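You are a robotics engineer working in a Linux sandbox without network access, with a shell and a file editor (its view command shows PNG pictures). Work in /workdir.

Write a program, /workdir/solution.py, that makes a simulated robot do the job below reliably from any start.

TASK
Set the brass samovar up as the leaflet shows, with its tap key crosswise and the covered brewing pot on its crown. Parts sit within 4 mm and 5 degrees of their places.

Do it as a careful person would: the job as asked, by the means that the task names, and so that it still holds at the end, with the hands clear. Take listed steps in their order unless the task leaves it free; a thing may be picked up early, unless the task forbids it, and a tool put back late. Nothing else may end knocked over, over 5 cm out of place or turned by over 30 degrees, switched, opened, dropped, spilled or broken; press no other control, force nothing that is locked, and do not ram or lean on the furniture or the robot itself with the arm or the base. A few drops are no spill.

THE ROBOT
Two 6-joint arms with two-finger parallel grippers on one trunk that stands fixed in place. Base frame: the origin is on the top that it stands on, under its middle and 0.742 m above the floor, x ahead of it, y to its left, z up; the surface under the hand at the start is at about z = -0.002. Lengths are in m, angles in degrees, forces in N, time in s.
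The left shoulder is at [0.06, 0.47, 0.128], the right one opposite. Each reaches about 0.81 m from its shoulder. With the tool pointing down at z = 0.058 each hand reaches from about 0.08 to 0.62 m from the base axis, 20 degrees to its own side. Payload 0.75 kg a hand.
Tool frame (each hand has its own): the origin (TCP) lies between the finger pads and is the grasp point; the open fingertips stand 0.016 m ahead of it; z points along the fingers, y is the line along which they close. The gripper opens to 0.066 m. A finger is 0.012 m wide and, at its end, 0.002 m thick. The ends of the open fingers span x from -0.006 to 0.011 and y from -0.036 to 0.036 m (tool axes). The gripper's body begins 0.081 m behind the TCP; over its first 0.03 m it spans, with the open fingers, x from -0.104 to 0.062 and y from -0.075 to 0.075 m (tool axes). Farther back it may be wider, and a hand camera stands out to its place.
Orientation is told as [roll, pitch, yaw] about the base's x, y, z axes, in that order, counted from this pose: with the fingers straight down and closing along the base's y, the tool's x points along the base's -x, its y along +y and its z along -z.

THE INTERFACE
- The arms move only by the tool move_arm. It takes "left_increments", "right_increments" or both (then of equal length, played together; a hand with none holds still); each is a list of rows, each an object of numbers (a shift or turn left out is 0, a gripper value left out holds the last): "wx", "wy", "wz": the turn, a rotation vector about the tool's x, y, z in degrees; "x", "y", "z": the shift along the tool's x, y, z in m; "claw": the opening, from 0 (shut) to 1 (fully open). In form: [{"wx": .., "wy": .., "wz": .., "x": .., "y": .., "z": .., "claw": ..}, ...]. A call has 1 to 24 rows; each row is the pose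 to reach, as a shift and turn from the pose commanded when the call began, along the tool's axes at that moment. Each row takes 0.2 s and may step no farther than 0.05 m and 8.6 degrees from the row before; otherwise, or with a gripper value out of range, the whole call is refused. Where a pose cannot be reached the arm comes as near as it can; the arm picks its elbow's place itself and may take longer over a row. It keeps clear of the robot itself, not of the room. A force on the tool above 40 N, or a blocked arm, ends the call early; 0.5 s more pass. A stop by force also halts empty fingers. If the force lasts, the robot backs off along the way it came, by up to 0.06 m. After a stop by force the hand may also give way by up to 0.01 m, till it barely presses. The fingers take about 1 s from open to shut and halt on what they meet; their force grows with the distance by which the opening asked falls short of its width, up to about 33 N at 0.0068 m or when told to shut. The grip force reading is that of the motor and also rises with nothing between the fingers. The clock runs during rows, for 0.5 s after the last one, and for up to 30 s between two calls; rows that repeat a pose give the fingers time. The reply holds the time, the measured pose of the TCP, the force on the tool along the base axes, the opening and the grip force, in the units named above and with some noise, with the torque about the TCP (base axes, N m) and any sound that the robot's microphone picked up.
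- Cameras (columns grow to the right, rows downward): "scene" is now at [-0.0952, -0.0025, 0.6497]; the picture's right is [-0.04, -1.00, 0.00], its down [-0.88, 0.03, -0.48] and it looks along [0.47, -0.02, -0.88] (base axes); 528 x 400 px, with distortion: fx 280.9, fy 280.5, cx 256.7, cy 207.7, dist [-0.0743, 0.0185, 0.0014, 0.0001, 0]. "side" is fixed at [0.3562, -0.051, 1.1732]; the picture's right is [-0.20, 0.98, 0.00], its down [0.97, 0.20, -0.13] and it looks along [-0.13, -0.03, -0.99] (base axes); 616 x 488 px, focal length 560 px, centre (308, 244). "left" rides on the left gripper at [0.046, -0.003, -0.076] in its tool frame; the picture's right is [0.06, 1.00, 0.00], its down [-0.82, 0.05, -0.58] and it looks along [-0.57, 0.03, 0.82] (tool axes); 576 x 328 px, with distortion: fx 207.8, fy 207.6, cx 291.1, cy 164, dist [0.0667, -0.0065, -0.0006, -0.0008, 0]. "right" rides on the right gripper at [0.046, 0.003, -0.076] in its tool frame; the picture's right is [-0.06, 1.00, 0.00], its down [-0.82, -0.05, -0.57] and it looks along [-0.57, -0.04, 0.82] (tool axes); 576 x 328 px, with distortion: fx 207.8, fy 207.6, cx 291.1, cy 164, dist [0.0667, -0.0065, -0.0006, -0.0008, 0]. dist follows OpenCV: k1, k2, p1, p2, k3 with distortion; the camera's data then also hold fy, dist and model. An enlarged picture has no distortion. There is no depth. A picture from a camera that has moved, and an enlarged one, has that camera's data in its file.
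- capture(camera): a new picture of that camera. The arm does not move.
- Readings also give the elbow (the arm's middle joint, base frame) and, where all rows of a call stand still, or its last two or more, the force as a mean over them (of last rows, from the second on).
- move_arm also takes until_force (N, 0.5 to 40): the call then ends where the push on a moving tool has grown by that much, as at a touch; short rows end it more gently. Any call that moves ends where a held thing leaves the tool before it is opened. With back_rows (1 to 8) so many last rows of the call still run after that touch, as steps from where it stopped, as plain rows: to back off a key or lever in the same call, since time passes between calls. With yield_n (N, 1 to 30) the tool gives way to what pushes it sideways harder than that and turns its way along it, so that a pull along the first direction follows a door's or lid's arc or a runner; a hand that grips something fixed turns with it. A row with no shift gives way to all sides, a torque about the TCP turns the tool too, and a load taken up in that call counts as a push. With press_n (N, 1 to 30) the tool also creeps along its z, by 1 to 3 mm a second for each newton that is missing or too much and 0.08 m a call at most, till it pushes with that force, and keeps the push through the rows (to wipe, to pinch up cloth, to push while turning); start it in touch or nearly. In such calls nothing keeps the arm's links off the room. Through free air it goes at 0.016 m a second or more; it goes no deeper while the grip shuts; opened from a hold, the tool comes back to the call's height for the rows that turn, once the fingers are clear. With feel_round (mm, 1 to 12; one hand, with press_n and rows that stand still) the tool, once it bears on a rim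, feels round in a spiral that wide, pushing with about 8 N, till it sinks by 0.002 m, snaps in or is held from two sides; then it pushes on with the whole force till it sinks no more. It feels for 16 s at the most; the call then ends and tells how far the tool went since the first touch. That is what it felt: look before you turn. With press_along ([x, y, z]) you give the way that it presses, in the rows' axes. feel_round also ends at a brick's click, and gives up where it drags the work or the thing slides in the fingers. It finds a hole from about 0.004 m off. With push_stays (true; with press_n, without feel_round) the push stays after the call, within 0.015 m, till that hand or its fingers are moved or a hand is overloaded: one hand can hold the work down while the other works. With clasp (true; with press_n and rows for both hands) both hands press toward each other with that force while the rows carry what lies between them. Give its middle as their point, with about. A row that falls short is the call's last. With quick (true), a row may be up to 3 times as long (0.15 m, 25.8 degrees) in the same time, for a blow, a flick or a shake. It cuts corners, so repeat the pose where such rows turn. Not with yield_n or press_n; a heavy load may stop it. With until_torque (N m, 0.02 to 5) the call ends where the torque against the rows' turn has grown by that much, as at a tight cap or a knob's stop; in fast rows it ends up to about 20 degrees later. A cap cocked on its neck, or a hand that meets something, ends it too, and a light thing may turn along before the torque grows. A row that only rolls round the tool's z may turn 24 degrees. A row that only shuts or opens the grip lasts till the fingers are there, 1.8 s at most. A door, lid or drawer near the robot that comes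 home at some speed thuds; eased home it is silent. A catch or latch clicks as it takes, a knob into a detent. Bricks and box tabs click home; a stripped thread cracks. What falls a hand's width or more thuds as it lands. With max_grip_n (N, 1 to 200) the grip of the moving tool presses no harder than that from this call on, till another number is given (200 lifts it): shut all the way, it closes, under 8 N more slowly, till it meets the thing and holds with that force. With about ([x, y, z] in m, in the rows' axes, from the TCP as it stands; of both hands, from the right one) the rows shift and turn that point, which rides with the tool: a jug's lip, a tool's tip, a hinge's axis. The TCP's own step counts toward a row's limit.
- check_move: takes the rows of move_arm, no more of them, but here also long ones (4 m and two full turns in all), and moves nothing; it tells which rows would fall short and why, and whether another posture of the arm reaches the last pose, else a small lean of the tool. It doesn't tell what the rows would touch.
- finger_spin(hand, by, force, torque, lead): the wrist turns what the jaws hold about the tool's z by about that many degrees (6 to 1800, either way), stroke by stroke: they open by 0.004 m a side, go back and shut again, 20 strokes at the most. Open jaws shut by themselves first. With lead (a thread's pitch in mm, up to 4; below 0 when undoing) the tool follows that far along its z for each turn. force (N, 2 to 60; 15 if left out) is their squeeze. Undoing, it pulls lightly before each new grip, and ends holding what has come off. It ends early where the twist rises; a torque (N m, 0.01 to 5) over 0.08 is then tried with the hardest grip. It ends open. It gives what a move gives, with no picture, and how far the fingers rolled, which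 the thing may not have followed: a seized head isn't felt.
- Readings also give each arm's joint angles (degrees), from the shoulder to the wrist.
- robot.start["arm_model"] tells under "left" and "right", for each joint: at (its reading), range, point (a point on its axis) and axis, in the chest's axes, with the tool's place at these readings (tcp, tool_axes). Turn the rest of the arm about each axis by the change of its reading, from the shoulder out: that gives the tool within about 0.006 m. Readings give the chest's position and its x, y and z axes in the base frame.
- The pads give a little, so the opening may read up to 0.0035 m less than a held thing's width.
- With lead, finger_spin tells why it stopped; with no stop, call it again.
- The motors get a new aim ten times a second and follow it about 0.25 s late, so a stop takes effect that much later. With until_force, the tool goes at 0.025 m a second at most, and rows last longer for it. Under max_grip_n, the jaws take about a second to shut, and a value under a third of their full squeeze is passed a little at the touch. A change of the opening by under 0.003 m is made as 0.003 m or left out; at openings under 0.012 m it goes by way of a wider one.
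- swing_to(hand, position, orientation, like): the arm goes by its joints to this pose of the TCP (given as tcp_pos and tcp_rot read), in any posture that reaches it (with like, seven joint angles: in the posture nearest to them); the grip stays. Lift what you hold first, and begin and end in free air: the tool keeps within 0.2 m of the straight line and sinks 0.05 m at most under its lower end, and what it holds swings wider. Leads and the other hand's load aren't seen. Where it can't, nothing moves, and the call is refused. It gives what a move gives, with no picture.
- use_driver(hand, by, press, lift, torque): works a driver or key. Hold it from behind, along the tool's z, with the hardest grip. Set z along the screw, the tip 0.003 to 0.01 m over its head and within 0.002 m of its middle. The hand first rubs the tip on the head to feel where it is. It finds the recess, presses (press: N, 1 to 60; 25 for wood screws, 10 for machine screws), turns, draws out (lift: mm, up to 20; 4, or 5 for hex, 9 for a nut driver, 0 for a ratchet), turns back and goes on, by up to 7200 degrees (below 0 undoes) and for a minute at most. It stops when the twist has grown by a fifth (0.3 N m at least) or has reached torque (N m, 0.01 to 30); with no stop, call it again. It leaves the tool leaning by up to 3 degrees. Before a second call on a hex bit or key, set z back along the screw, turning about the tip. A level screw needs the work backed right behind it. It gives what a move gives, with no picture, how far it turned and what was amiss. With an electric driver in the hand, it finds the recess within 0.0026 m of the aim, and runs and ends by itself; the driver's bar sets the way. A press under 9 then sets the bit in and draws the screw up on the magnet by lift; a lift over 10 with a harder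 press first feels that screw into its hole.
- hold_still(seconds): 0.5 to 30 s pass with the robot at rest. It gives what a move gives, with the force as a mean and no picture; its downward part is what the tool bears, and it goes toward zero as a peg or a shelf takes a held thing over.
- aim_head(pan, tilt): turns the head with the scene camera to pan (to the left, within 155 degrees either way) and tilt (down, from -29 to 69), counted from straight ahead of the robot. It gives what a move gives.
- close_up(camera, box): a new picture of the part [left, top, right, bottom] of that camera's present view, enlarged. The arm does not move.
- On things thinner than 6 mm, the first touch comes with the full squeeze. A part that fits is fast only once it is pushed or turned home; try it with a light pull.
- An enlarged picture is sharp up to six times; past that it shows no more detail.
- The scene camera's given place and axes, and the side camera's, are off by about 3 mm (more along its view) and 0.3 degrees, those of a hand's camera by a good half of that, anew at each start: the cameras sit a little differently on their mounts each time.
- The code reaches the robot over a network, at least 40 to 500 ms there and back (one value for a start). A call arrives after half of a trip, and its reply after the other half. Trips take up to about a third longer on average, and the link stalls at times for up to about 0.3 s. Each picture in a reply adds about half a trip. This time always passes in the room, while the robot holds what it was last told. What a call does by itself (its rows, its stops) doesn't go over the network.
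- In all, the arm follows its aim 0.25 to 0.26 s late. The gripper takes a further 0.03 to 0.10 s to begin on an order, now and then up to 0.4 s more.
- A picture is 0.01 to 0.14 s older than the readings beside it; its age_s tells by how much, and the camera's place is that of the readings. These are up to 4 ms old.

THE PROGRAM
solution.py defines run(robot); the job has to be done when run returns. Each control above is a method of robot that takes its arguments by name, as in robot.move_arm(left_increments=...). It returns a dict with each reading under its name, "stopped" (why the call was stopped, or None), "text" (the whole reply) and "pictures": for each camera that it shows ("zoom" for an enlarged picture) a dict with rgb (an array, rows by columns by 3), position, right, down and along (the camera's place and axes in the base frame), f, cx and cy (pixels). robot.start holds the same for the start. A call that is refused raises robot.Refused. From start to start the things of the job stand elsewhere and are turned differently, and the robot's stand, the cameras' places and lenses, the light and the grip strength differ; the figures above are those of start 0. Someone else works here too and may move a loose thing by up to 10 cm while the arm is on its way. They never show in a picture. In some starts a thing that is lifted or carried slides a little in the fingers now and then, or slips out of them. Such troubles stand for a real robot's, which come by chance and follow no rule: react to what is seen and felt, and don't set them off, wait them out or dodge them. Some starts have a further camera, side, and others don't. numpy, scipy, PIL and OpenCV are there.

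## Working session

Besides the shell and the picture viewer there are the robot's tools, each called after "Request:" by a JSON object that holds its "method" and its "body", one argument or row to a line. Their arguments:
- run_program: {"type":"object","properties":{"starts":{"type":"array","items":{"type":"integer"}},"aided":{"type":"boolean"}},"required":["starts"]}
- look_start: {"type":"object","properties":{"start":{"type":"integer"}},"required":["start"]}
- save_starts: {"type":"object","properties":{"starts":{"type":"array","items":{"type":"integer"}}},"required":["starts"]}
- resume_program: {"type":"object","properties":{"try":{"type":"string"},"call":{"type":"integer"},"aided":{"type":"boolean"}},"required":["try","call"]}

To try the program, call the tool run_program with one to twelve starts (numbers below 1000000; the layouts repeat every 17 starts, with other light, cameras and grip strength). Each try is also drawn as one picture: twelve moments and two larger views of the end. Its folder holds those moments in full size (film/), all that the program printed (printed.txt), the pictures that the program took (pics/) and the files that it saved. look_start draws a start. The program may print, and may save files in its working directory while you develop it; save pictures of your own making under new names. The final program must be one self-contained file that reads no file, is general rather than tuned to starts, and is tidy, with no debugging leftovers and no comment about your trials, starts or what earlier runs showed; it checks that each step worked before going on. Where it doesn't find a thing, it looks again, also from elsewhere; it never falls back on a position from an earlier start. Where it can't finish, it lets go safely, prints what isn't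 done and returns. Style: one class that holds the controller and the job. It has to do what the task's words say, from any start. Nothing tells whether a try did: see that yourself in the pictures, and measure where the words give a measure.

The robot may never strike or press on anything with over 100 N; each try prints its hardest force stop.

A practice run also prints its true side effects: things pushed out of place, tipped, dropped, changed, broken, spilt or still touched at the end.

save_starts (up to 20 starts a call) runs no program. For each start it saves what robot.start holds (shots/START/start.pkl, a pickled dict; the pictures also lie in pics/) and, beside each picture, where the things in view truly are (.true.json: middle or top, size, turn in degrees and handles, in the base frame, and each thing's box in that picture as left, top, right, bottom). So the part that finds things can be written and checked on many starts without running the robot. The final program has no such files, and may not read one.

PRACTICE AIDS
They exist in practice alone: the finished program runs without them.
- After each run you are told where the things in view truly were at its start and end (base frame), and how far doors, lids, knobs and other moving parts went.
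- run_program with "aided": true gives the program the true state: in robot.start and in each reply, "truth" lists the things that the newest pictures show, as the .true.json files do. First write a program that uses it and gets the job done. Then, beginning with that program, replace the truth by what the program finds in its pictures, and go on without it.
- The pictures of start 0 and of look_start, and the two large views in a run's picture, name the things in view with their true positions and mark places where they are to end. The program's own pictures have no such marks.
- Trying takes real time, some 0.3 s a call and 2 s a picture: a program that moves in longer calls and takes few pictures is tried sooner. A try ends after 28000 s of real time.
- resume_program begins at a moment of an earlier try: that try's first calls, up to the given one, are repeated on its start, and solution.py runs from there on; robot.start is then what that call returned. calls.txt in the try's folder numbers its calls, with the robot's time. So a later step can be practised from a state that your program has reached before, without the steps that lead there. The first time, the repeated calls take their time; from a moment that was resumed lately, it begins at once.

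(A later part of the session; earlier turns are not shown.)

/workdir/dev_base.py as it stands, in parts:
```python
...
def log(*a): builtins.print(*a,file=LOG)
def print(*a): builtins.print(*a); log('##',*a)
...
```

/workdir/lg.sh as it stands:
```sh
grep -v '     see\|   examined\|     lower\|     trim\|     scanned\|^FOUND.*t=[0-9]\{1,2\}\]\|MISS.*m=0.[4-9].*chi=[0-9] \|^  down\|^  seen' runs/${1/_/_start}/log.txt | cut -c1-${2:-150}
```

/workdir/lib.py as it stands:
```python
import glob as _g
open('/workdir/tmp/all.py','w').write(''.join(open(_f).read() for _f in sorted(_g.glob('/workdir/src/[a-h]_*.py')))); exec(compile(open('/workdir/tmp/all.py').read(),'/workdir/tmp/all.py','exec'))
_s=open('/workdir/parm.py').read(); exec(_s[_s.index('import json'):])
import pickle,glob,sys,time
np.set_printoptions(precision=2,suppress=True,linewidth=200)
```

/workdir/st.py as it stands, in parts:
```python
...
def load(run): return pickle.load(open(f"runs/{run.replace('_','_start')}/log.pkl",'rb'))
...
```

Request:
{"method": "run_program", "body": {
  "starts": [222,223,224,225,226,227]
}}

```text
start 222: the program ran to its end; ended at 558 s after 319 calls; force stops 0; side effects: none; picture: runs/025_start222/film.png
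truly, at the start (base frame, m): brass charcoal samovar middle [0.311, 0.08, 0.101], turned -91.0 degrees; brass tap key middle [0.167, 0.134, 0.021], turned 147.0 degrees; samovar ring lid middle [0.346, 0.284, 0.02], turned -164.0 degrees; samovar crown middle [0.393, -0.107, 0.02], turned 112.0 degrees; small brewing pot middle [0.411, -0.292, 0.034], turned -9.0 degrees; brewing pot cover middle [0.246, -0.327, 0.014], turned 97.0 degrees; teapot board middle [0.335, -0.219, -0.002], turned -87.0 degrees; samovar leaflet middle [0.598, -0.165, 0.126], turned -87.0 degrees; samovar lid board middle [0.298, 0.358, 0.009], turned -72.0 degrees
truly, at the end (base frame, m): brass charcoal samovar middle [0.311, 0.08, 0.101], turned -91.0 degrees; brass tap key middle [0.23, 0.081, 0.086], turned 89.0 degrees; samovar ring lid middle [0.333, 0.079, 0.175], turned -91.0 degrees; samovar crown middle [0.332, 0.08, 0.211], turned 126.0 degrees; small brewing pot middle [0.332, 0.078, 0.255], turned -91.0 degrees; brewing pot cover middle [0.332, 0.079, 0.294], turned -122.0 degrees; samovar lid board middle [0.298, 0.358, 0.009], turned -72.0 degrees; teapot board middle [0.335, -0.219, -0.002], turned -87.0 degrees
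The samovar is set up.

start 223: the program ran to its end; ended at 572 s after 371 calls; force stops 0; side effects: none; picture: runs/025_start223/film.png
truly, at the start (base frame, m): brass charcoal samovar middle [0.336, -0.067, 0.106], turned -105.0 degrees; brass tap key middle [0.271, 0.216, 0.03], turned -74.0 degrees; samovar ring lid middle [0.407, 0.296, 0.019], turned -177.0 degrees; samovar crown middle [0.162, -0.092, 0.012], turned 176.0 degrees; small brewing pot middle [0.259, -0.415, 0.034], turned 75.0 degrees; brewing pot cover middle [0.266, -0.259, 0.015], turned -131.0 degrees; teapot board middle [0.236, -0.322, -0.005], turned -111.0 degrees; samovar lid board middle [0.367, 0.23, 0.008], turned -124.0 degrees; samovar leaflet middle [0.507, -0.442, 0.124], turned -97.0 degrees
truly, at the end (base frame, m): brass charcoal samovar middle [0.336, -0.067, 0.106], turned -105.0 degrees; brass tap key middle [0.252, -0.044, 0.089], turned -105.0 degrees; samovar ring lid middle [0.358, -0.072, 0.185], turned -105.0 degrees; samovar crown middle [0.358, -0.073, 0.224], turned 174.0 degrees; small brewing pot middle [0.357, -0.072, 0.271], turned -104.0 degrees; brewing pot cover middle [0.358, -0.072, 0.313], turned 6.0 degrees; teapot board middle [0.236, -0.322, -0.005], turned -111.0 degrees; samovar leaflet middle [0.507, -0.442, 0.124], turned -97.0 degrees; samovar lid board middle [0.366, 0.23, 0.008], turned -124.0 degrees
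Setback: the cover is no longer where it was.
The samovar is set up.

start 224: the program ran to its end; ended at 701 s after 419 calls; force stops 0; side effects: none; picture: runs/025_start224/film.png
truly, at the start (base frame, m): brass charcoal samovar middle [0.328, 0.148, 0.102], turned -86.0 degrees; brass tap key middle [0.157, 0.255, 0.02], turned 50.0 degrees; samovar ring lid middle [0.403, 0.523, 0.017], turned 119.0 degrees; samovar crown middle [0.183, 0.049, 0.012], turned 144.0 degrees; small brewing pot middle [0.377, -0.083, 0.033], turned -128.0 degrees; brewing pot cover middle [0.308, -0.301, 0.007], turned -96.0 degrees; samovar lid board middle [0.318, 0.46, 0.008], turned -102.0 degrees
truly, at the end (base frame, m): brass charcoal samovar middle [0.328, 0.148, 0.102], turned -87.0 degrees; brass tap key middle [0.244, 0.143, 0.086], turned -86.0 degrees; samovar ring lid middle [0.348, 0.15, 0.178], turned -87.0 degrees; samovar crown middle [0.348, 0.149, 0.214], turned 62.0 degrees; small brewing pot middle [0.348, 0.149, 0.26], turned -86.0 degrees; brewing pot cover middle [0.347, 0.15, 0.3], turned 70.0 degrees; samovar lid board middle [0.318, 0.46, 0.008], turned -102.0 degrees
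Setback: the crown is no longer where it was.
The samovar is set up.

start 225: the program ran to its end; ended at 678 s after 444 calls; force stops 0; side effects: none; picture: runs/025_start225/film.png
truly, at the start (base frame, m): brass charcoal samovar middle [0.329, -0.065, 0.101], turned -53.0 degrees; brass tap key middle [0.196, 0.235, 0.028], turned -119.0 degrees; samovar ring lid middle [0.401, 0.195, 0.014], turned -7.0 degrees; samovar crown middle [0.149, -0.248, 0.011], turned -121.0 degrees; small brewing pot middle [0.346, -0.491, 0.023], turned -158.0 degrees; brewing pot cover middle [0.354, -0.325, 0.015], turned 29.0 degrees; teapot board middle [0.408, -0.308, -0.004], turned -73.0 degrees; samovar lid board middle [0.256, 0.248, 0.007], turned -81.0 degrees; samovar leaflet middle [0.651, -0.277, 0.124], turned -79.0 degrees
truly, at the end (base frame, m): brass charcoal samovar middle [0.329, -0.065, 0.101], turned -53.0 degrees; brass tap key middle [0.262, -0.116, 0.085], turned 127.0 degrees; samovar ring lid middle [0.347, -0.053, 0.177], turned -53.0 degrees; samovar crown middle [0.345, -0.052, 0.214], turned 154.0 degrees; small brewing pot middle [0.346, -0.053, 0.259], turned -52.0 degrees; brewing pot cover middle [0.345, -0.053, 0.299], turned -97.0 degrees; samovar lid board middle [0.256, 0.248, 0.007], turned -81.0 degrees; teapot board middle [0.408, -0.308, -0.004], turned -73.0 degrees
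Setback: the crown is no longer where it was.
The samovar is set up.

start 226: the program ran to its end; ended at 708 s after 437 calls; force stops 0; side effects: none; picture: runs/025_start226/film.png
truly, at the start (base frame, m): brass charcoal samovar middle [0.358, -0.007, 0.101], turned -87.0 degrees; brass tap key middle [0.222, 0.085, 0.023], turned -152.0 degrees; samovar ring lid middle [0.15, 0.269, 0.014], turned -40.0 degrees; samovar crown middle [0.182, -0.174, 0.016], turned -147.0 degrees; small brewing pot middle [0.424, -0.372, 0.035], turned 70.0 degrees; brewing pot cover middle [0.263, -0.41, 0.015], turned -80.0 degrees; teapot board middle [0.344, -0.295, 0.001], turned -83.0 degrees; samovar lid board middle [0.368, 0.3, 0.012], turned -107.0 degrees; samovar leaflet middle [0.618, -0.329, 0.129], turned -93.0 degrees
truly, at the end (base frame, m): brass charcoal samovar middle [0.358, -0.007, 0.101], turned -87.0 degrees; brass tap key middle [0.278, -0.01, 0.086], turned -88.0 degrees; samovar ring lid middle [0.377, -0.006, 0.174], turned 93.0 degrees; samovar crown middle [0.378, -0.005, 0.209], turned 81.0 degrees; small brewing pot middle [0.378, -0.008, 0.253], turned -87.0 degrees; brewing pot cover middle [0.379, -0.007, 0.291], turned 43.0 degrees; teapot board middle [0.344, -0.295, 0.001], turned -83.0 degrees; samovar lid board middle [0.368, 0.3, 0.012], turned -107.0 degrees
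Setback: the left arm was stopped (stopped in row 6 (left hand): the held thing left the tool; the commanded pose is now the measured one).
Setback: the lid is no longer where it was.
Setback: the left arm was stopped (stopped in row 7 (left hand): the held thing left the tool; the commanded pose is now the measured one).
The samovar is set up.

start 227: the program ran to its end; ended at 921 s after 430 calls; force stops 1, the hardest at 40 N; side effects: none; picture: runs/025_start227/film.png
truly, at the start (base frame, m): brass charcoal samovar middle [0.281, -0.009, 0.108], turned -78.0 degrees; brass tap key middle [0.359, 0.139, 0.004], turned 32.0 degrees; samovar ring lid middle [0.381, 0.293, 0.023], turned -71.0 degrees; samovar crown middle [0.145, -0.2, 0.022], turned 113.0 degrees; small brewing pot middle [0.296, -0.257, 0.038], turned -3.0 degrees; brewing pot cover middle [0.231, -0.382, 0.02], turned -63.0 degrees; teapot board middle [0.26, -0.288, 0.001], turned -77.0 degrees; samovar lid board middle [0.267, 0.248, 0.013], turned -77.0 degrees; samovar leaflet middle [0.553, -0.356, 0.129], turned -86.0 degrees
truly, at the end (base frame, m): brass charcoal samovar middle [0.315, -0.082, 0.108], turned -73.0 degrees; brass tap key middle [0.233, -0.106, 0.092], turned 106.0 degrees; samovar ring lid middle [0.336, -0.077, 0.186], turned -73.0 degrees; samovar crown middle [0.335, -0.076, 0.223], turned 89.0 degrees; small brewing pot middle [0.335, -0.077, 0.27], turned -74.0 degrees; brewing pot cover middle [0.335, -0.077, 0.31], turned -139.0 degrees; teapot board middle [0.26, -0.288, 0.001], turned -77.0 degrees; samovar lid board middle [0.267, 0.248, 0.013], turned -77.0 degrees; samovar leaflet middle [0.553, -0.356, 0.129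], turned -86.0 degrees
Setback: the right arm was stopped (stopped in row 5 (right hand): the force on the tool passed its limit at 40 N (the readings are from after the stop); the commanded pose is now the measured one).
The samovar is set up.
```

Request:
{"method": "run_program", "body": {
  "starts": [228,229,230,231,232,233]
}}

```text
start 228: the program ran to its end; ended at 532 s after 330 calls; force stops 0; side effects: none; picture: runs/026_start228/film.png
truly, at the start (base frame, m): brass charcoal samovar middle [0.254, 0.002, 0.101], turned -81.0 degrees; brass tap key middle [0.061, 0.134, 0.022], turned -135.0 degrees; samovar ring lid middle [0.376, 0.277, 0.019], turned 115.0 degrees; samovar crown middle [0.19, -0.211, 0.023], turned 21.0 degrees; small brewing pot middle [0.317, -0.261, 0.034], turned -114.0 degrees; brewing pot cover middle [-0.019, -0.137, 0.009], turned -164.0 degrees; samovar leaflet middle [0.493, -0.317, 0.127], turned -93.0 degrees; samovar lid board middle [0.278, 0.272, 0.01], turned -120.0 degrees; teapot board middle [0.258, -0.294, -0.001], turned -87.0 degrees
truly, at the end (base frame, m): brass charcoal samovar middle [0.255, 0.002, 0.101], turned -81.0 degrees; brass tap key middle [0.174, -0.011, 0.086], turned -81.0 degrees; samovar ring lid middle [0.275, 0.005, 0.176], turned -81.0 degrees; samovar crown middle [0.274, 0.005, 0.211], turned 91.0 degrees; small brewing pot middle [0.273, 0.004, 0.256], turned -80.0 degrees; brewing pot cover middle [0.274, 0.005, 0.295], turned -167.0 degrees; teapot board middle [0.258, -0.294, -0.001], turned -87.0 degrees; samovar leaflet middle [0.493, -0.317, 0.127], turned -93.0 degrees; samovar lid board middle [0.278, 0.272, 0.01], turned -120.0 degrees
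The samovar is set up.

start 229: the program ran to its end; ended at 525 s after 335 calls; force stops 0; side effects: none; picture: runs/026_start229/film.png
truly, at the start (base frame, m): brass charcoal samovar middle [0.305, -0.046, 0.107], turned -110.0 degrees; brass tap key middle [0.129, 0.173, 0.027], turned 173.0 degrees; samovar ring lid middle [0.362, 0.251, 0.026], turned -12.0 degrees; samovar crown middle [0.098, -0.13, 0.02], turned 65.0 degrees; small brewing pot middle [0.336, -0.437, 0.036], turned -92.0 degrees; brewing pot cover middle [0.383, -0.273, 0.023], turned 32.0 degrees; teapot board middle [0.286, -0.332, 0.004], turned -87.0 degrees; samovar leaflet middle [0.544, -0.344, 0.133], turned -95.0 degrees; samovar lid board middle [0.317, 0.304, 0.016], turned -83.0 degrees
truly, at the end (base frame, m): brass charcoal samovar middle [0.305, -0.046, 0.107], turned -110.0 degrees; brass tap key middle [0.228, -0.019, 0.092], turned 70.0 degrees; samovar ring lid middle [0.325, -0.053, 0.182], turned -109.0 degrees; samovar crown middle [0.324, -0.053, 0.217], turned 33.0 degrees; small brewing pot middle [0.323, -0.054, 0.262], turned -110.0 degrees; brewing pot cover middle [0.322, -0.053, 0.301], turned 52.0 degrees; teapot board middle [0.286, -0.332, 0.004], turned -87.0 degrees; samovar lid board middle [0.317, 0.304, 0.016], turned -83.0 degrees; samovar leaflet middle [0.544, -0.344, 0.133], turned -95.0 degrees
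The samovar is set up.

start 230: the program ran to its end; ended at 565 s after 367 calls; force stops 0; side effects: none; picture: runs/026_start230/film.png
truly, at the start (base frame, m): brass charcoal samovar middle [0.224, 0.024, 0.102], turned -92.0 degrees; brass tap key middle [0.397, 0.12, 0.023], turned 141.0 degrees; samovar ring lid middle [0.355, 0.362, 0.022], turned -131.0 degrees; samovar crown middle [0.197, -0.381, 0.024], turned -85.0 degrees; small brewing pot middle [0.166, -0.236, 0.036], turned 78.0 degrees; brewing pot cover middle [0.371, -0.201, 0.01], turned -45.0 degrees; samovar lid board middle [0.297, 0.35, 0.011], turned -112.0 degrees; teapot board middle [0.247, -0.292, 0.0], turned -66.0 degrees; samovar leaflet middle [0.538, -0.285, 0.129], turned -87.0 degrees
truly, at the end (base frame, m): brass charcoal samovar middle [0.224, 0.024, 0.102], turned -92.0 degrees; brass tap key middle [0.143, 0.026, 0.087], turned -92.0 degrees; samovar ring lid middle [0.245, 0.023, 0.175], turned -91.0 degrees; samovar crown middle [0.245, 0.024, 0.21], turned 140.0 degrees; small brewing pot middle [0.245, 0.023, 0.254], turned -91.0 degrees; brewing pot cover middle [0.246, 0.023, 0.292], turned -2.0 degrees; samovar lid board middle [0.297, 0.35, 0.011], turned -112.0 degrees; teapot board middle [0.247, -0.292, 0.0], turned -66.0 degrees; samovar leaflet middle [0.538, -0.285, 0.129], turned -87.0 degrees
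Setback: the left arm was stopped (stopped in row 6 (left hand): the held thing left the tool; the commanded pose is now the measured one).
The samovar is set up.

start 231: the program ran to its end; ended at 517 s after 335 calls; force stops 0; side effects: none; picture: runs/026_start231/film.png
truly, at the start (base frame, m): brass charcoal samovar middle [0.312, -0.025, 0.112], turned -88.0 degrees; brass tap key middle [0.171, 0.349, 0.028], turned 133.0 degrees; samovar ring lid middle [0.433, 0.292, 0.026], turned -58.0 degrees; samovar crown middle [0.175, -0.248, 0.029], turned 118.0 degrees; small brewing pot middle [0.347, -0.314, 0.041], turned 101.0 degrees; brewing pot cover middle [0.175, -0.361, 0.023], turned 94.0 degrees; samovar leaflet middle [0.539, -0.272, 0.131], turned -96.0 degrees; teapot board middle [0.264, -0.284, 0.003], turned -100.0 degrees; samovar lid board middle [0.365, 0.317, 0.015], turned -93.0 degrees
truly, at the end (base frame, m): brass charcoal samovar middle [0.312, -0.025, 0.112], turned -89.0 degrees; brass tap key middle [0.225, -0.027, 0.096], turned 91.0 degrees; samovar ring lid middle [0.332, -0.024, 0.191], turned -89.0 degrees; samovar crown middle [0.335, -0.024, 0.229], turned -58.0 degrees; small brewing pot middle [0.333, -0.024, 0.276], turned -88.0 degrees; brewing pot cover middle [0.333, -0.024, 0.317], turned -38.0 degrees; teapot board middle [0.264, -0.284, 0.003], turned -100.0 degrees; samovar lid board middle [0.365, 0.317, 0.015], turned -93.0 degrees; samovar leaflet middle [0.539, -0.272, 0.131], turned -96.0 degrees
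Setback: the right arm cannot reach.
The samovar is set up.

start 232: the program ran to its end; ended at 7023 s after 2480 calls; force stops 0; side effects: none; picture: runs/026_start232/film.png
truly, at the start (base frame, m): brass charcoal samovar middle [0.346, -0.102, 0.115], turned -106.0 degrees; brass tap key middle [0.246, 0.135, 0.025], turned 81.0 degrees; samovar ring lid middle [0.532, 0.11, 0.021], turned 166.0 degrees; samovar crown middle [0.029, -0.173, 0.017], turned -61.0 degrees; small brewing pot middle [0.367, -0.382, 0.039], turned 172.0 degrees; brewing pot cover middle [0.139, -0.278, 0.01], turned 99.0 degrees; teapot board middle [0.309, -0.41, -0.001], turned -94.0 degrees; samovar lid board middle [0.406, 0.192, 0.012], turned -105.0 degrees; samovar leaflet middle [0.569, -0.42, 0.127], turned -97.0 degrees
truly, at the end (base frame, m): brass charcoal samovar middle [0.346, -0.102, 0.115], turned -106.0 degrees; brass tap key middle [0.257, -0.077, 0.098], turned 74.0 degrees; samovar ring lid middle [0.366, -0.108, 0.199], turned 74.0 degrees; samovar crown middle [0.367, -0.108, 0.239], turned -83.0 degrees; small brewing pot middle [0.407, -0.206, 0.036], turned 166.0 degrees; brewing pot cover middle [0.139, -0.278, 0.01], turned 99.0 degrees; teapot board middle [0.309, -0.41, -0.001], turned -94.0 degrees; samovar leaflet middle [0.569, -0.42, 0.127], turned -97.0 degrees; samovar lid board middle [0.406, 0.192, 0.012], turned -105.0 degrees
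Setback: the right arm was stopped (stopped in row 15 (right hand): the held thing left the tool; the commanded pose is now the measured one).
Setback: the pot is nowhere to be seen.
Setback: the pot is nowhere to be seen.
Setback: the pot is nowhere to be seen.
Setback: the pot is nowhere to be seen.
Setback: the pot is nowhere to be seen.
Setback: the pot is nowhere to be seen.
Setback: the pot is nowhere to be seen.
Setback: the pot is nowhere to be seen.
Setback: the pot is nowhere to be seen.
Setback: the pot is nowhere to be seen.
Setback: the pot is nowhere to be seen.
Not in place: pot, cover.

start 233: the program ran to its end; ended at 618 s after 325 calls; force stops 0; side effects: none; picture: runs/026_start233/film.png
truly, at the start (base frame, m): brass charcoal samovar middle [0.27, 0.139, 0.108], turned -85.0 degrees; brass tap key middle [0.245, 0.309, 0.033], turned -16.0 degrees; samovar ring lid middle [0.471, 0.319, 0.019], turned -93.0 degrees; samovar crown middle [0.297, -0.091, 0.021], turned -105.0 degrees; small brewing pot middle [0.246, -0.248, 0.038], turned 1.0 degrees; brewing pot cover middle [0.429, -0.023, 0.01], turned -140.0 degrees; samovar lid board middle [0.329, 0.395, 0.012], turned -85.0 degrees; teapot board middle [0.343, -0.203, 0.0], turned -93.0 degrees
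truly, at the end (base frame, m): brass charcoal samovar middle [0.27, 0.139, 0.108], turned -85.0 degrees; brass tap key middle [0.184, 0.131, 0.092], turned 95.0 degrees; samovar ring lid middle [0.292, 0.141, 0.187], turned -85.0 degrees; samovar crown middle [0.292, 0.141, 0.225], turned 159.0 degrees; small brewing pot middle [0.292, 0.14, 0.272], turned -85.0 degrees; brewing pot cover middle [0.291, 0.142, 0.313], turned -122.0 degrees; samovar lid board middle [0.329, 0.395, 0.012], turned -85.0 degrees; teapot board middle [0.343, -0.203, 0.0], turned -93.0 degrees
The samovar is set up.
```

```bash
cd /workdir && sh lg.sh 026_232 150 | grep -v 'MISS' | sed -n 1,40p; grep -n 'examined pot' runs/026_start232/log.txt | sed -n 1,25p | cut -c1-120
```

```text
PLAN key [57 t=10] cost=5.0 left heading=90 tilt=-30 spot=None turn=180
  gripped key [69 t=194] width=31.2 force=21.3 off=[ 0.5 -0.5  1.2 -0.1 -0.2  0. ]
  entry key [90 t=219] [ 0.1  0.9 28.4  0.2  0.2  0.5] size=1.064
  released key [102 t=232] [-1.  -2.6 -0.7 -3.3  0.9 -0.1] size=1.065
PLAN lid [118 t=245] cost=5.6 left heading=195 tilt=60 spot=None turn=180
  gripped lid [134 t=277] width=56.2 force=21.0 off=[ 0.3  0.2  0.3  0.3 -0.2 -0.5]
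  entry lid [155 t=303] [-0.6  0.9 42.3  0.3  0.1 -0.3] size=1.065
  released lid [168 t=316] [-1.8  0.4  0.5  0.   0.3  0.3] size=1.065
PLAN crown [184 t=324] cost=9.0 right heading=0 tilt=50 spot=None turn=90
MOVED [190 t=345] crown right 0.8904334306716919 0.8998382687568665 [ 4.7  2.9 -1.6 -5.6 -0.3 20.7]
  gripped crown [197 t=357] width=58.1 force=21.3 off=[-0.1 -1.4  0.5 -0.1  0.2  0.1]
  entry crown [214 t=375] [ 0.4 -0.  24.5 -0.   0.   0.1] size=1.064
  released crown [224 t=388] [-1.  -0.4  0.1 -0.4  0.2  3.8] size=1.064
PLAN pot [241 t=397] cost=4.1 right heading=135 tilt=30 spot=None turn=0
  gripped pot [255 t=426] width=52.3 force=20.8 off=[ 0.6  0.5  0.1  0.  -0.4  0.2]
  SOUND [259 t=434] ['heard: thud']
## Setback: the right arm was stopped (stopped in row 15 (right hand): the held thing left the tool; the commanded pose is now the measured one).
## Setback: the pot is nowhere to be seen.
## Setback: the pot is nowhere to be seen.
## Setback: the pot is nowhere to be seen.
FOUND samovar [858 t=2197] at [ 344.4 -100.1  116.3] yaw=-106 tilt=0 size=1.064 
FOUND leaflet [862 t=2197] at [ 568.7 -417.3  124.3] yaw=-97 tilt=0 size=1.064 
FOUND cover [920 t=2197] at [ 139.4 -275.5   12.9] yaw=142 tilt=0 size=1.064 
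FOUND peg [925 t=2197] at [309.6 185.6   4.3] yaw=1 tilt=0 size=1.064 
## Setback: the pot is nowhere to be seen.
## Setback: the pot is nowhere to be seen.
## Setback: the pot is nowhere to be seen.
## Setback: the pot is nowhere to be seen.
FOUND samovar [1669 t=4645] at [ 344.4 -100.2  116.3] yaw=-106 tilt=0 size=1.064 
FOUND leaflet [1673 t=4645] at [ 569.1 -417.3  124.7] yaw=-97 tilt=0 size=1.064 
FOUND cover [1732 t=4645] at [ 139.4 -275.7   12.3] yaw=0 tilt=0 size=1.064 
FOUND peg [1737 t=4645] at [309.6 185.4   4.4] yaw=-0 tilt=0 size=1.064 
## Setback: the pot is nowhere to be seen.
## Setback: the pot is nowhere to be seen.
## Setback: the pot is nowhere to be seen.
## Setback: the pot is nowhere to be seen.
## Not in place: pot, cover.
final key 0.4mm 0.3deg [ -0.1  -0.3  -0.2  -0.4  -0.2 180. ]
final lid 1.6mm 0.1deg [   0.2   -1.6    0.1   -0.1   -0.1 -179.9]
final crown 0.8mm 0.1deg [ 0.4 -0.7  0.1 -0.1  0.1 93.8]
43:   examined pot scene [26 t=10] [ -31.9 -148.6   -1.8] 0.00 0.00 0.00 0.00
44:   examined pot scene [27 t=10] [242.4 101.1  -1.8] 0.00 0.00 0.00 0.00
45:   examined pot scene [28 t=10] [ 248.7 -134.4   -1.8] 0.00 0.00 0.00 0.00
50:   examined pot side [35 t=10] [ 367.  -385.8   -1.8] 0.75 0.91 0.74 0.80
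304:   examined pot scene [268 t=443] [ 405.  -205.9    0.6] 0.00 0.00 0.00 0.00
305:   examined pot scene [269 t=443] [ 234.  -160.9    0.6] 0.00 0.00 0.00 0.00
306:   examined pot side [271 t=443] [ 410.8 -217.7    0.6] 0.00 0.00 0.00 0.00
307:   examined pot side [272 t=443] [ 279.6 -306.2    0.6] 0.00 0.00 0.00 0.00
308:   examined pot side [273 t=443] [ 242.7 -322.9    0.6] 0.00 0.00 0.00 0.00
309:   examined pot left [275 t=443] [ 215.4 -263.2    0.6] 0.00 0.00 0.00 0.00
310:   examined pot left [276 t=443] [514.4 -78.3   0.6] 0.00 0.00 0.00 0.00
311:   examined pot right [278 t=443] [ 401.1 -211.4    0.6] 0.00 0.00 0.00 0.00
312:   examined pot right [279 t=443] [ 347.9 -231.6    0.6] 0.00 0.00 0.00 0.00
313:   examined pot right [280 t=443] [ 398.7 -297.6    0.6] 0.00 0.00 0.00 0.00
314:   examined pot scene [287 t=443] [ 406.2 -208.     0.6] 0.00 0.00 0.00 0.00
315:   examined pot scene [288 t=443] [193.7 121.2   0.6] 0.00 0.00 0.00 0.00
316:   examined pot scene [289 t=443] [ -67.5 -101.2    0.6] 0.00 0.00 0.00 0.00
317:   examined pot side [296 t=443] [ 154.3 -274.6    0.6] 0.00 0.00 0.00 0.00
318:   examined pot side [297 t=443] [ 404.5 -217.6    0.6] 0.00 0.00 0.00 0.00
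319:   examined pot side [298 t=443] [ 206.  -303.9    0.6] 0.00 0.00 0.00 0.00
320:   examined pot left [305 t=443] [430.5  58.2   0.6] 0.00 0.00 0.00 0.00
321:   examined pot left [306 t=443] [ 215.2 -267.6    0.6] 0.00 0.00 0.00 0.00
322:   examined pot left [307 t=443] [266.9 -19.5   0.6] 0.00 0.00 0.00 0.00
323:   examined pot right [314 t=443] [ 408.4 -213.4    0.6] 0.00 0.00 0.00 0.00
324:   examined pot right [315 t=443] [310.8 457.6   0.6] 0.00 0.00 0.00 0.00
```

View /workdir/runs/026_start232/film.png

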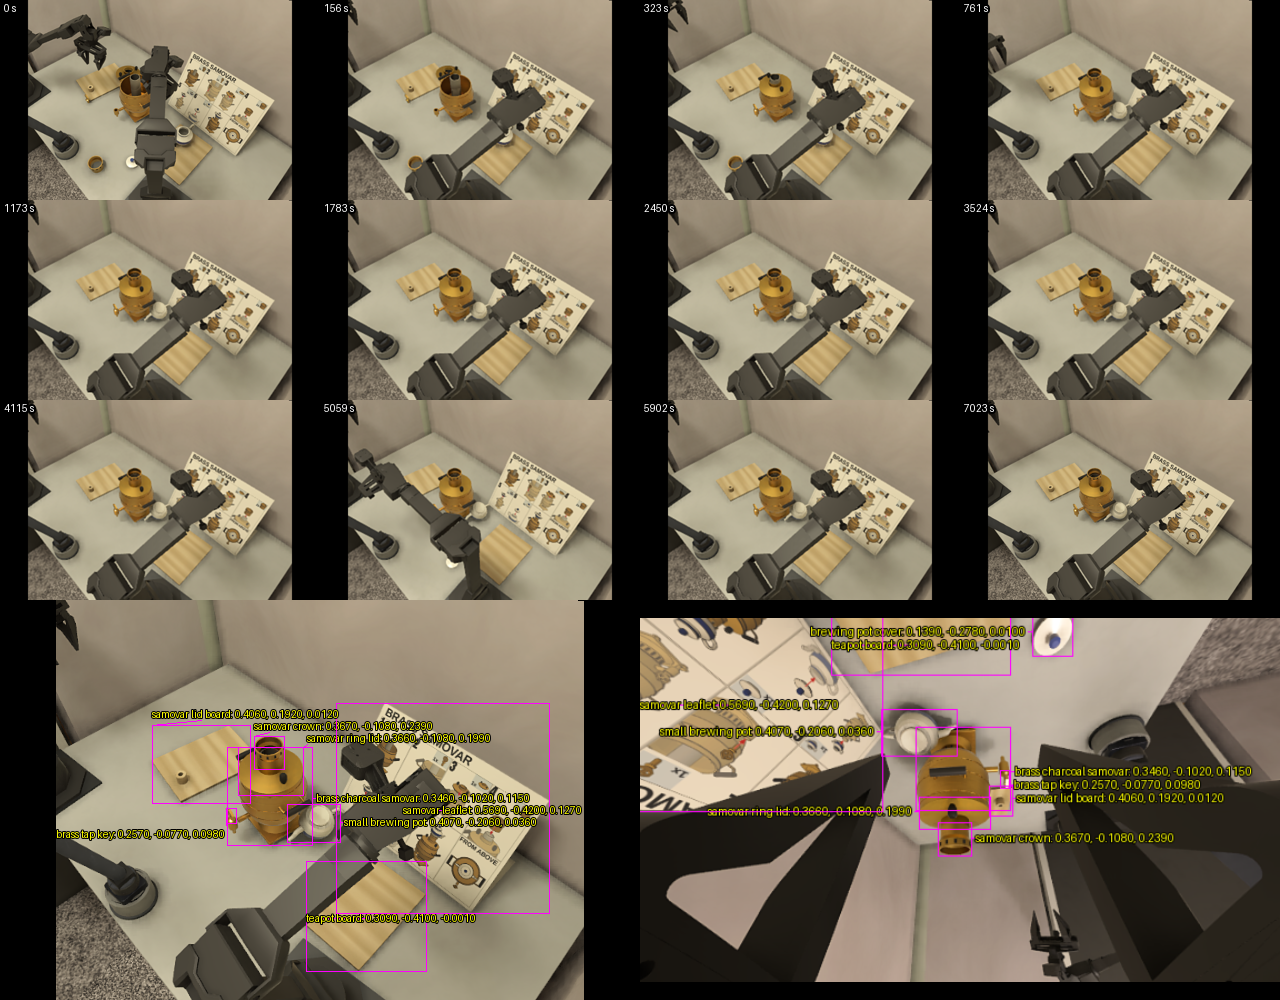

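```bash
cd /workdir && cat show.py; cat rep.py; python - <<'EOF'
import pickle,cv2,numpy as np
d=pickle.load(open('runs/026_start232/log.pkl','rb'))
ims=[]
for p in d['pics']:
    if p['call'] in (268,271,278,287,297,314):
        im=cv2.imdecode(p['jpg'],1); print(p['call'],p['camera'],im.shape,[(f['name'],round(f['match'],2)) for f in p['fits']])
        ims.append(cv2.resize(im,(480,400)))
cv2.imwrite('tmp/a.png',np.vstack([np.hstack(ims[:3]),np.hstack(ims[3:])]))
for m in d['moves']:
    if 250<m['call']<266: print(m['call'],m['hand'],m['n'],m['held'],m['clock'],m['stopped'])
EOF
sed -n 252,264p runs/026_start232/calls.txt | cut -c1-250
```

```text
import pickle,sys,cv2,numpy as np
from lib import tile
# usage: show.py cols run:lo-hi[,lo-hi] ... [raw]
cols=int(sys.argv[1]); raw='raw' in sys.argv; ims=[]
for a in sys.argv[2:]:
    if a=='raw': continue
    run,rs=a.split(':'); run=run.replace('_','_start'); d=pickle.load(open(f'runs/{run}/log.pkl','rb'))
    rs=[(int(r.split('-')[0]),int(r.split('-')[-1])) for r in rs.split(',')]
    for p in d['pics']:
        if any(lo<=p['call']<=hi for lo,hi in rs):
            im=cv2.imdecode(p['jpg'],1)
            for i,(n,m,px) in enumerate({x[0]:x for x in p['drawn']}.values()):
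                col=[(0,255,0),(255,0,255),(0,200,255),(255,255,0)][i%4]
                if not raw:
                    for u in px.astype(float): cv2.circle(im,tuple(int(x*16) for x in u),12,col,-1,cv2.LINE_AA,4)
                cv2.putText(im,f'{n} {m:.2f}',(3,32+16*i),0,.5,col,1)
            cv2.putText(im,f"{p['call']} {p['camera']}",(3,14),0,.5,(0,0,255),1); ims.append(im)
tile(ims,cols,'tmp/show.png',w=min(640,1500//cols))
from lib import *
def views_of(run,name=None,lo=0,hi=1e9):
    d=pickle.load(open(f"runs/{run.replace('_','_start')}/log.pkl",'rb'))
    for p in d['pics']:
        fs=[f for f in p['fits'] if f['name']==name]
        if not fs or not lo<=p['call']<=hi: continue
        f=fs[-1]; rgb=cv2.imdecode(p['jpg'],1)[...,::-1].copy()
        v=SimpleNamespace(T=f['T'],f=p['f'],c=p['c'],size=p['size'],cast=p['cast'],rgb=rgb,maps={},mask=None,camera=p['camera'],call=p['call'],log=np.log(cv2.GaussianBlur(rgb.astype(np.float32),(0,0),.8)+20),
            screens=[(SHAPES[k] if isinstance(k,str) else hand_shape(k),T,z) for k,T,z in f['screens']])
        yield v,f
268 scene (399, 528, 3) [('pot', 0.44), ('pot', 0.39), ('pot', 0.37), ('pot', 0.39)]
271 side (488, 616, 3) [('pot', 0.4), ('pot', 0.51), ('pot', 0.38), ('pot', 0.39)]
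278 right (326, 576, 3) [('pot', 0.45), ('pot', 0.38), ('pot', 0.41), ('pot', 0.38)]
287 scene (399, 528, 3) [('pot', 0.43), ('pot', 0.39), ('pot', 0.4), ('pot', 0.37)]
297 side (488, 616, 3) [('pot', 0.53), ('pot', 0.38), ('pot', 0.4), ('pot', 0.41)]
314 right (326, 576, 3) [('pot', 0.45), ('pot', 0.4), ('pot', 0.42), ('pot', 0.37)]
251 right 5 None 419.8 None
252 right 5 None 421.4 None
253 right 5 None 423.0 None
254 right 5 None 424.8 None
255 right 1 None 426.5 None
256 right 6 pot 428.4 None
259 right 19 pot 433.7 stopped in row 15 (right hand): the held thing left the tool; the commanded pose is now the measured one
260 right 1 pot 434.5 None
263 right 19 None 440.9 None
264 right 1 None 441.8 None
265 right 1 None 443.4 None
252 421.4 s move_arm
253 423.0 s move_arm
254 424.8 s move_arm
255 426.5 s move_arm
256 428.4 s move_arm
257 428.5 s close_up
258 429.0 s close_up
259 433.7 s move_arm
260 434.5 s move_arm
261 434.6 s close_up
262 435.1 s close_up
263 440.9 s move_arm
264 441.8 s move_arm
```

View /workdir/tmp/a.png

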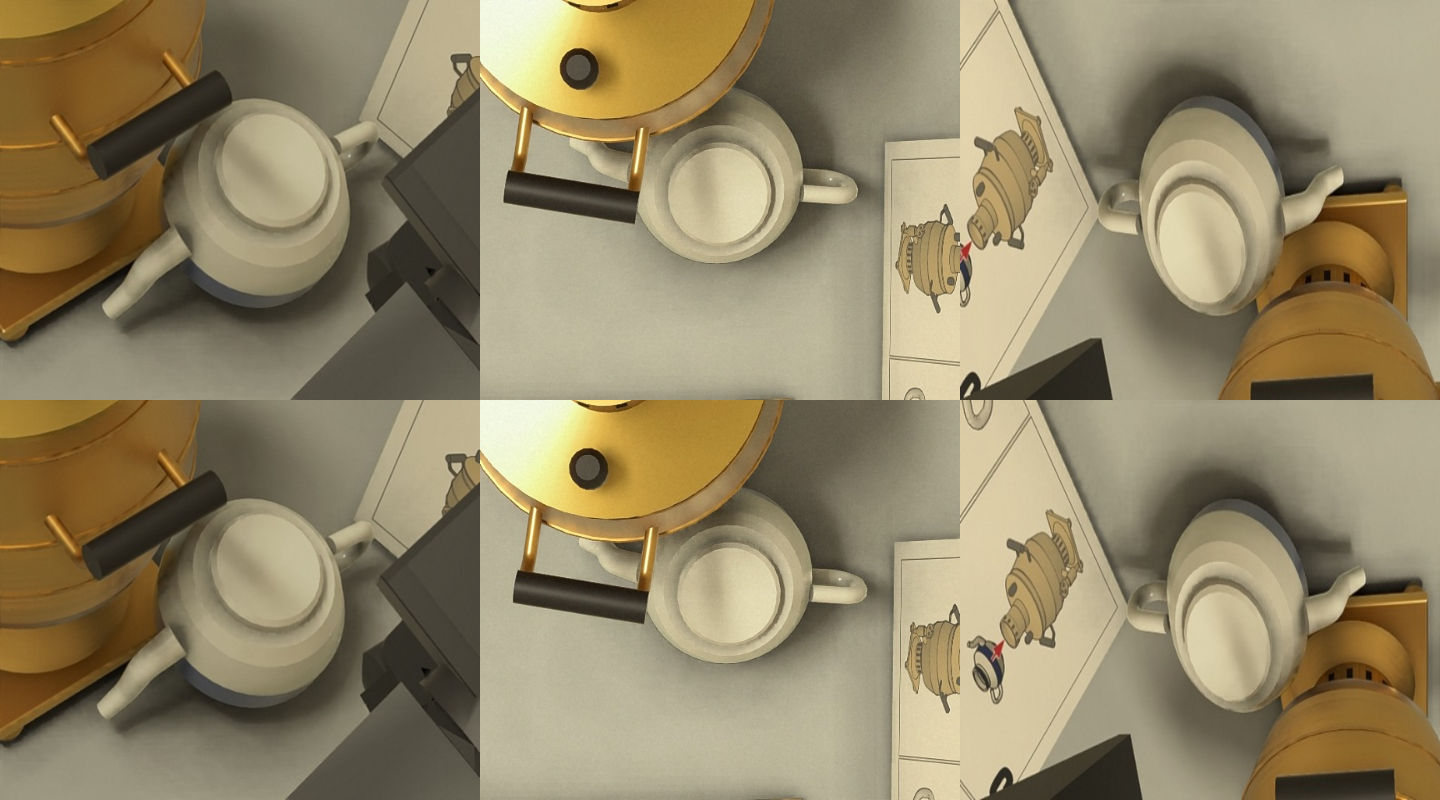

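```bash
cd /workdir && sh lg.sh 025_227 150 | grep -v 'MISS' | sed -n 1,30p; echo; sh lg.sh 026_231 150 | grep -v MISS | sed -n 9,26p; echo; sh lg.sh 025_226 150 | grep -v MISS | grep -B3 -A2 Setback | cut -c1-110
```

```text
PLAN key [50 t=9] cost=27.0 left heading=60 tilt=-100 spot=[ 80.1 -70.1  10.1] turn=0
  gripped key [66 t=230] width=9.7 force=33.2 off=[ 2.1  1.6 -0.8  0.1  0.2  0.5]
  entry key [85 t=272] [ 0.2  0.4 12.8 -0.1  0.1 -0.1] size=0.989
  released key [93 t=282] [ 1.7  1.9 -0.1 -5.1  5.2 -0.1] size=0.989
PLAN key [108 t=300] cost=6.9 right heading=270 tilt=70 spot=None turn=180
## Setback: the right arm was stopped (stopped in row 5 (right hand): the force on the tool passed its limit at 40 N (the readings are from after the 
FOUND samovar [137 t=358] at [311.5 -86.2 107.6] yaw=-74 tilt=0 size=0.989 
PLAN key [150 t=395] cost=7.1 right heading=270 tilt=90 spot=None turn=180
  gripped key [163 t=434] width=28.8 force=33.0 off=[ 2.4  2.3  1.5  0.6  0.1 -0.2]
  entry key [182 t=465] [-0.   0.5 26.8 -0.  -0.2  0.2] size=0.989
  released key [192 t=485] [ 1.   0.8  0.1  0.1 -1.1  0.2] size=0.989
PLAN lid [209 t=505] cost=5.4 left heading=345 tilt=-40 spot=None turn=180
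  gripped lid [217 t=536] width=52.0 force=32.9 off=[-0.1  0.5  0.1  0.  -0.4 -0.2]
  entry lid [237 t=570] [-0.3  0.4 39.8  0.   0.2 -0.3] size=0.989
  released lid [248 t=586] [ 0.7 -0.5 -0.   0.2  0.  -0.2] size=0.989
PLAN crown [264 t=601] cost=5.7 right heading=105 tilt=10 spot=None turn=30
  gripped crown [276 t=640] width=54.1 force=33.5 off=[-0.3 -1.1 -1.3 -0.1  0.1  0.4]
  entry crown [297 t=682] [-0.6 -0.3 23.1 -0.5  0.4 -0. ] size=0.988
  released crown [306 t=696] [ 0.3 -0.1 -0.5 -0.2  0.2 -1. ] size=0.988
PLAN pot [322 t=706] cost=4.0 right heading=285 tilt=-30 spot=None turn=0
  gripped pot [334 t=747] width=48.1 force=32.6 off=[-1.9  0.4  0.6  0.4  0.1  0. ]
  entry pot [356 t=794] [-0.5 -0.  10.8  0.3 -0.  -0.4] size=0.988
  released pot [364 t=804] [-0.7  0.7  0.4 -0.2 -0.2  0.2] size=0.988
PLAN cover [380 t=817] cost=6.9 right heading=285 tilt=-40 spot=None turn=45
  gripped cover [388 t=848] width=13.3 force=33.0 off=[-2.3  1.6  0.1  0.3  0.3 -0.1]
  entry cover [406 t=882] [-0.1  0.  10.7 -0.4 -0.3  0.2] size=0.988
  released cover [414 t=894] [ 0.5 -0.5  0.1  0.6 -0.3  0. ] size=0.988
## The samovar is set up.
final key 1.2mm 0.9deg [ -0.3   1.1  -0.3  -0.1  -1.4 180. ]
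final lid 0.8mm 0.2deg [  0.7   0.4   0.    0.1  -0.1 179.8]

PLAN crown [161 t=288] cost=5.8 right heading=105 tilt=-40 spot=None turn=270
  gripped crown [171 t=313] width=54.0 force=31.6 off=[ 1.  -0.3 -0.5 -0.1 -0.3  0.1]
  entry crown [190 t=335] [-0.   0.4 22.2 -0.1  0.4  0.1] size=1.007
  released crown [199 t=347] [1.  0.5 0.  0.1 0.  0.1] size=1.007
PLAN pot [216 t=357] cost=4.3 right heading=165 tilt=30 spot=None turn=0
  gripped pot [227 t=382] width=48.8 force=31.5 off=[ 0.9 -1.7  0.1 -0.7  0.1  0.1]
MOVED [234 t=394] pot right 0.8532029390335083 0.8543511033058167 [ 1.9  7.5 -6.5  5.9 -1.3  0.2]
  entry pot [253 t=420] [-0.2  0.4  6.  -0.2  0.5  0.1] size=1.007
## Setback: the right arm cannot reach.
PLAN cover [274 t=433] cost=6.7 right heading=180 tilt=-40 spot=None turn=180
  gripped cover [287 t=458] width=13.6 force=32.0 off=[-0.8 -1.   0.4 -0.2  0.1  0. ]
  entry cover [310 t=490] [ 0.4 -0.7 11.   0.  -0.2  0.3] size=1.007
  released cover [319 t=500] [-0.6 -0.2 -0.2  0.  -0.1  0.3] size=1.007
## The samovar is set up.
final key 0.7mm 0.3deg [ -0.7   0.1  -0.3   0.4  -0.1 180. ]
final lid 1.1mm 0.6deg [ -0.2  -1.1  -0.1   0.1  -0.  179.4]
final crown 1.2mm 0.0deg [ -0.4   1.1  -0.1   0.    0.  -89.8]
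final pot 1.1mm 0.3deg [-0.9 -0.5  0.2  0.2  0.   0.2]

  released key [90 t=214] [-0.   1.2 -0.4  1.1 -0.2 -0.9] size=0.926
PLAN lid [106 t=229] cost=6.2 left heading=180 tilt=-40 spot=None turn=0
  gripped lid [117 t=253] width=50.4 force=28.0 off=[-0.1  1.3 -0.5  0.3  0.4  0.1]
## Setback: the left arm was stopped (stopped in row 6 (left hand): the held thing left the tool; the commande
FOUND lid [131 t=265] at [152.9 270.8  15.1] yaw=140 tilt=0 size=0.927 
PLAN lid [140 t=265] cost=6.3 left heading=180 tilt=-40 spot=None turn=0
## Setback: the lid is no longer where it was.
FOUND lid [158 t=304] at [ 76.  274.8  15.2] yaw=138 tilt=0 size=0.927 
PLAN lid [167 t=304] cost=6.3 left heading=165 tilt=-30 spot=None turn=0
  gripped lid [177 t=336] width=48.8 force=28.0 off=[-1.1 -0.1 -0.7  0.   0.2 -0. ]
  SOUND [181 t=342] ['heard: thud']
## Setback: the left arm was stopped (stopped in row 7 (left hand): the held thing left the tool; the commande
FOUND lid [191 t=349] at [103.4 198.8  15.4] yaw=158 tilt=0 size=0.927 
PLAN lid [200 t=349] cost=6.3 left heading=180 tilt=-40 spot=None turn=0
```

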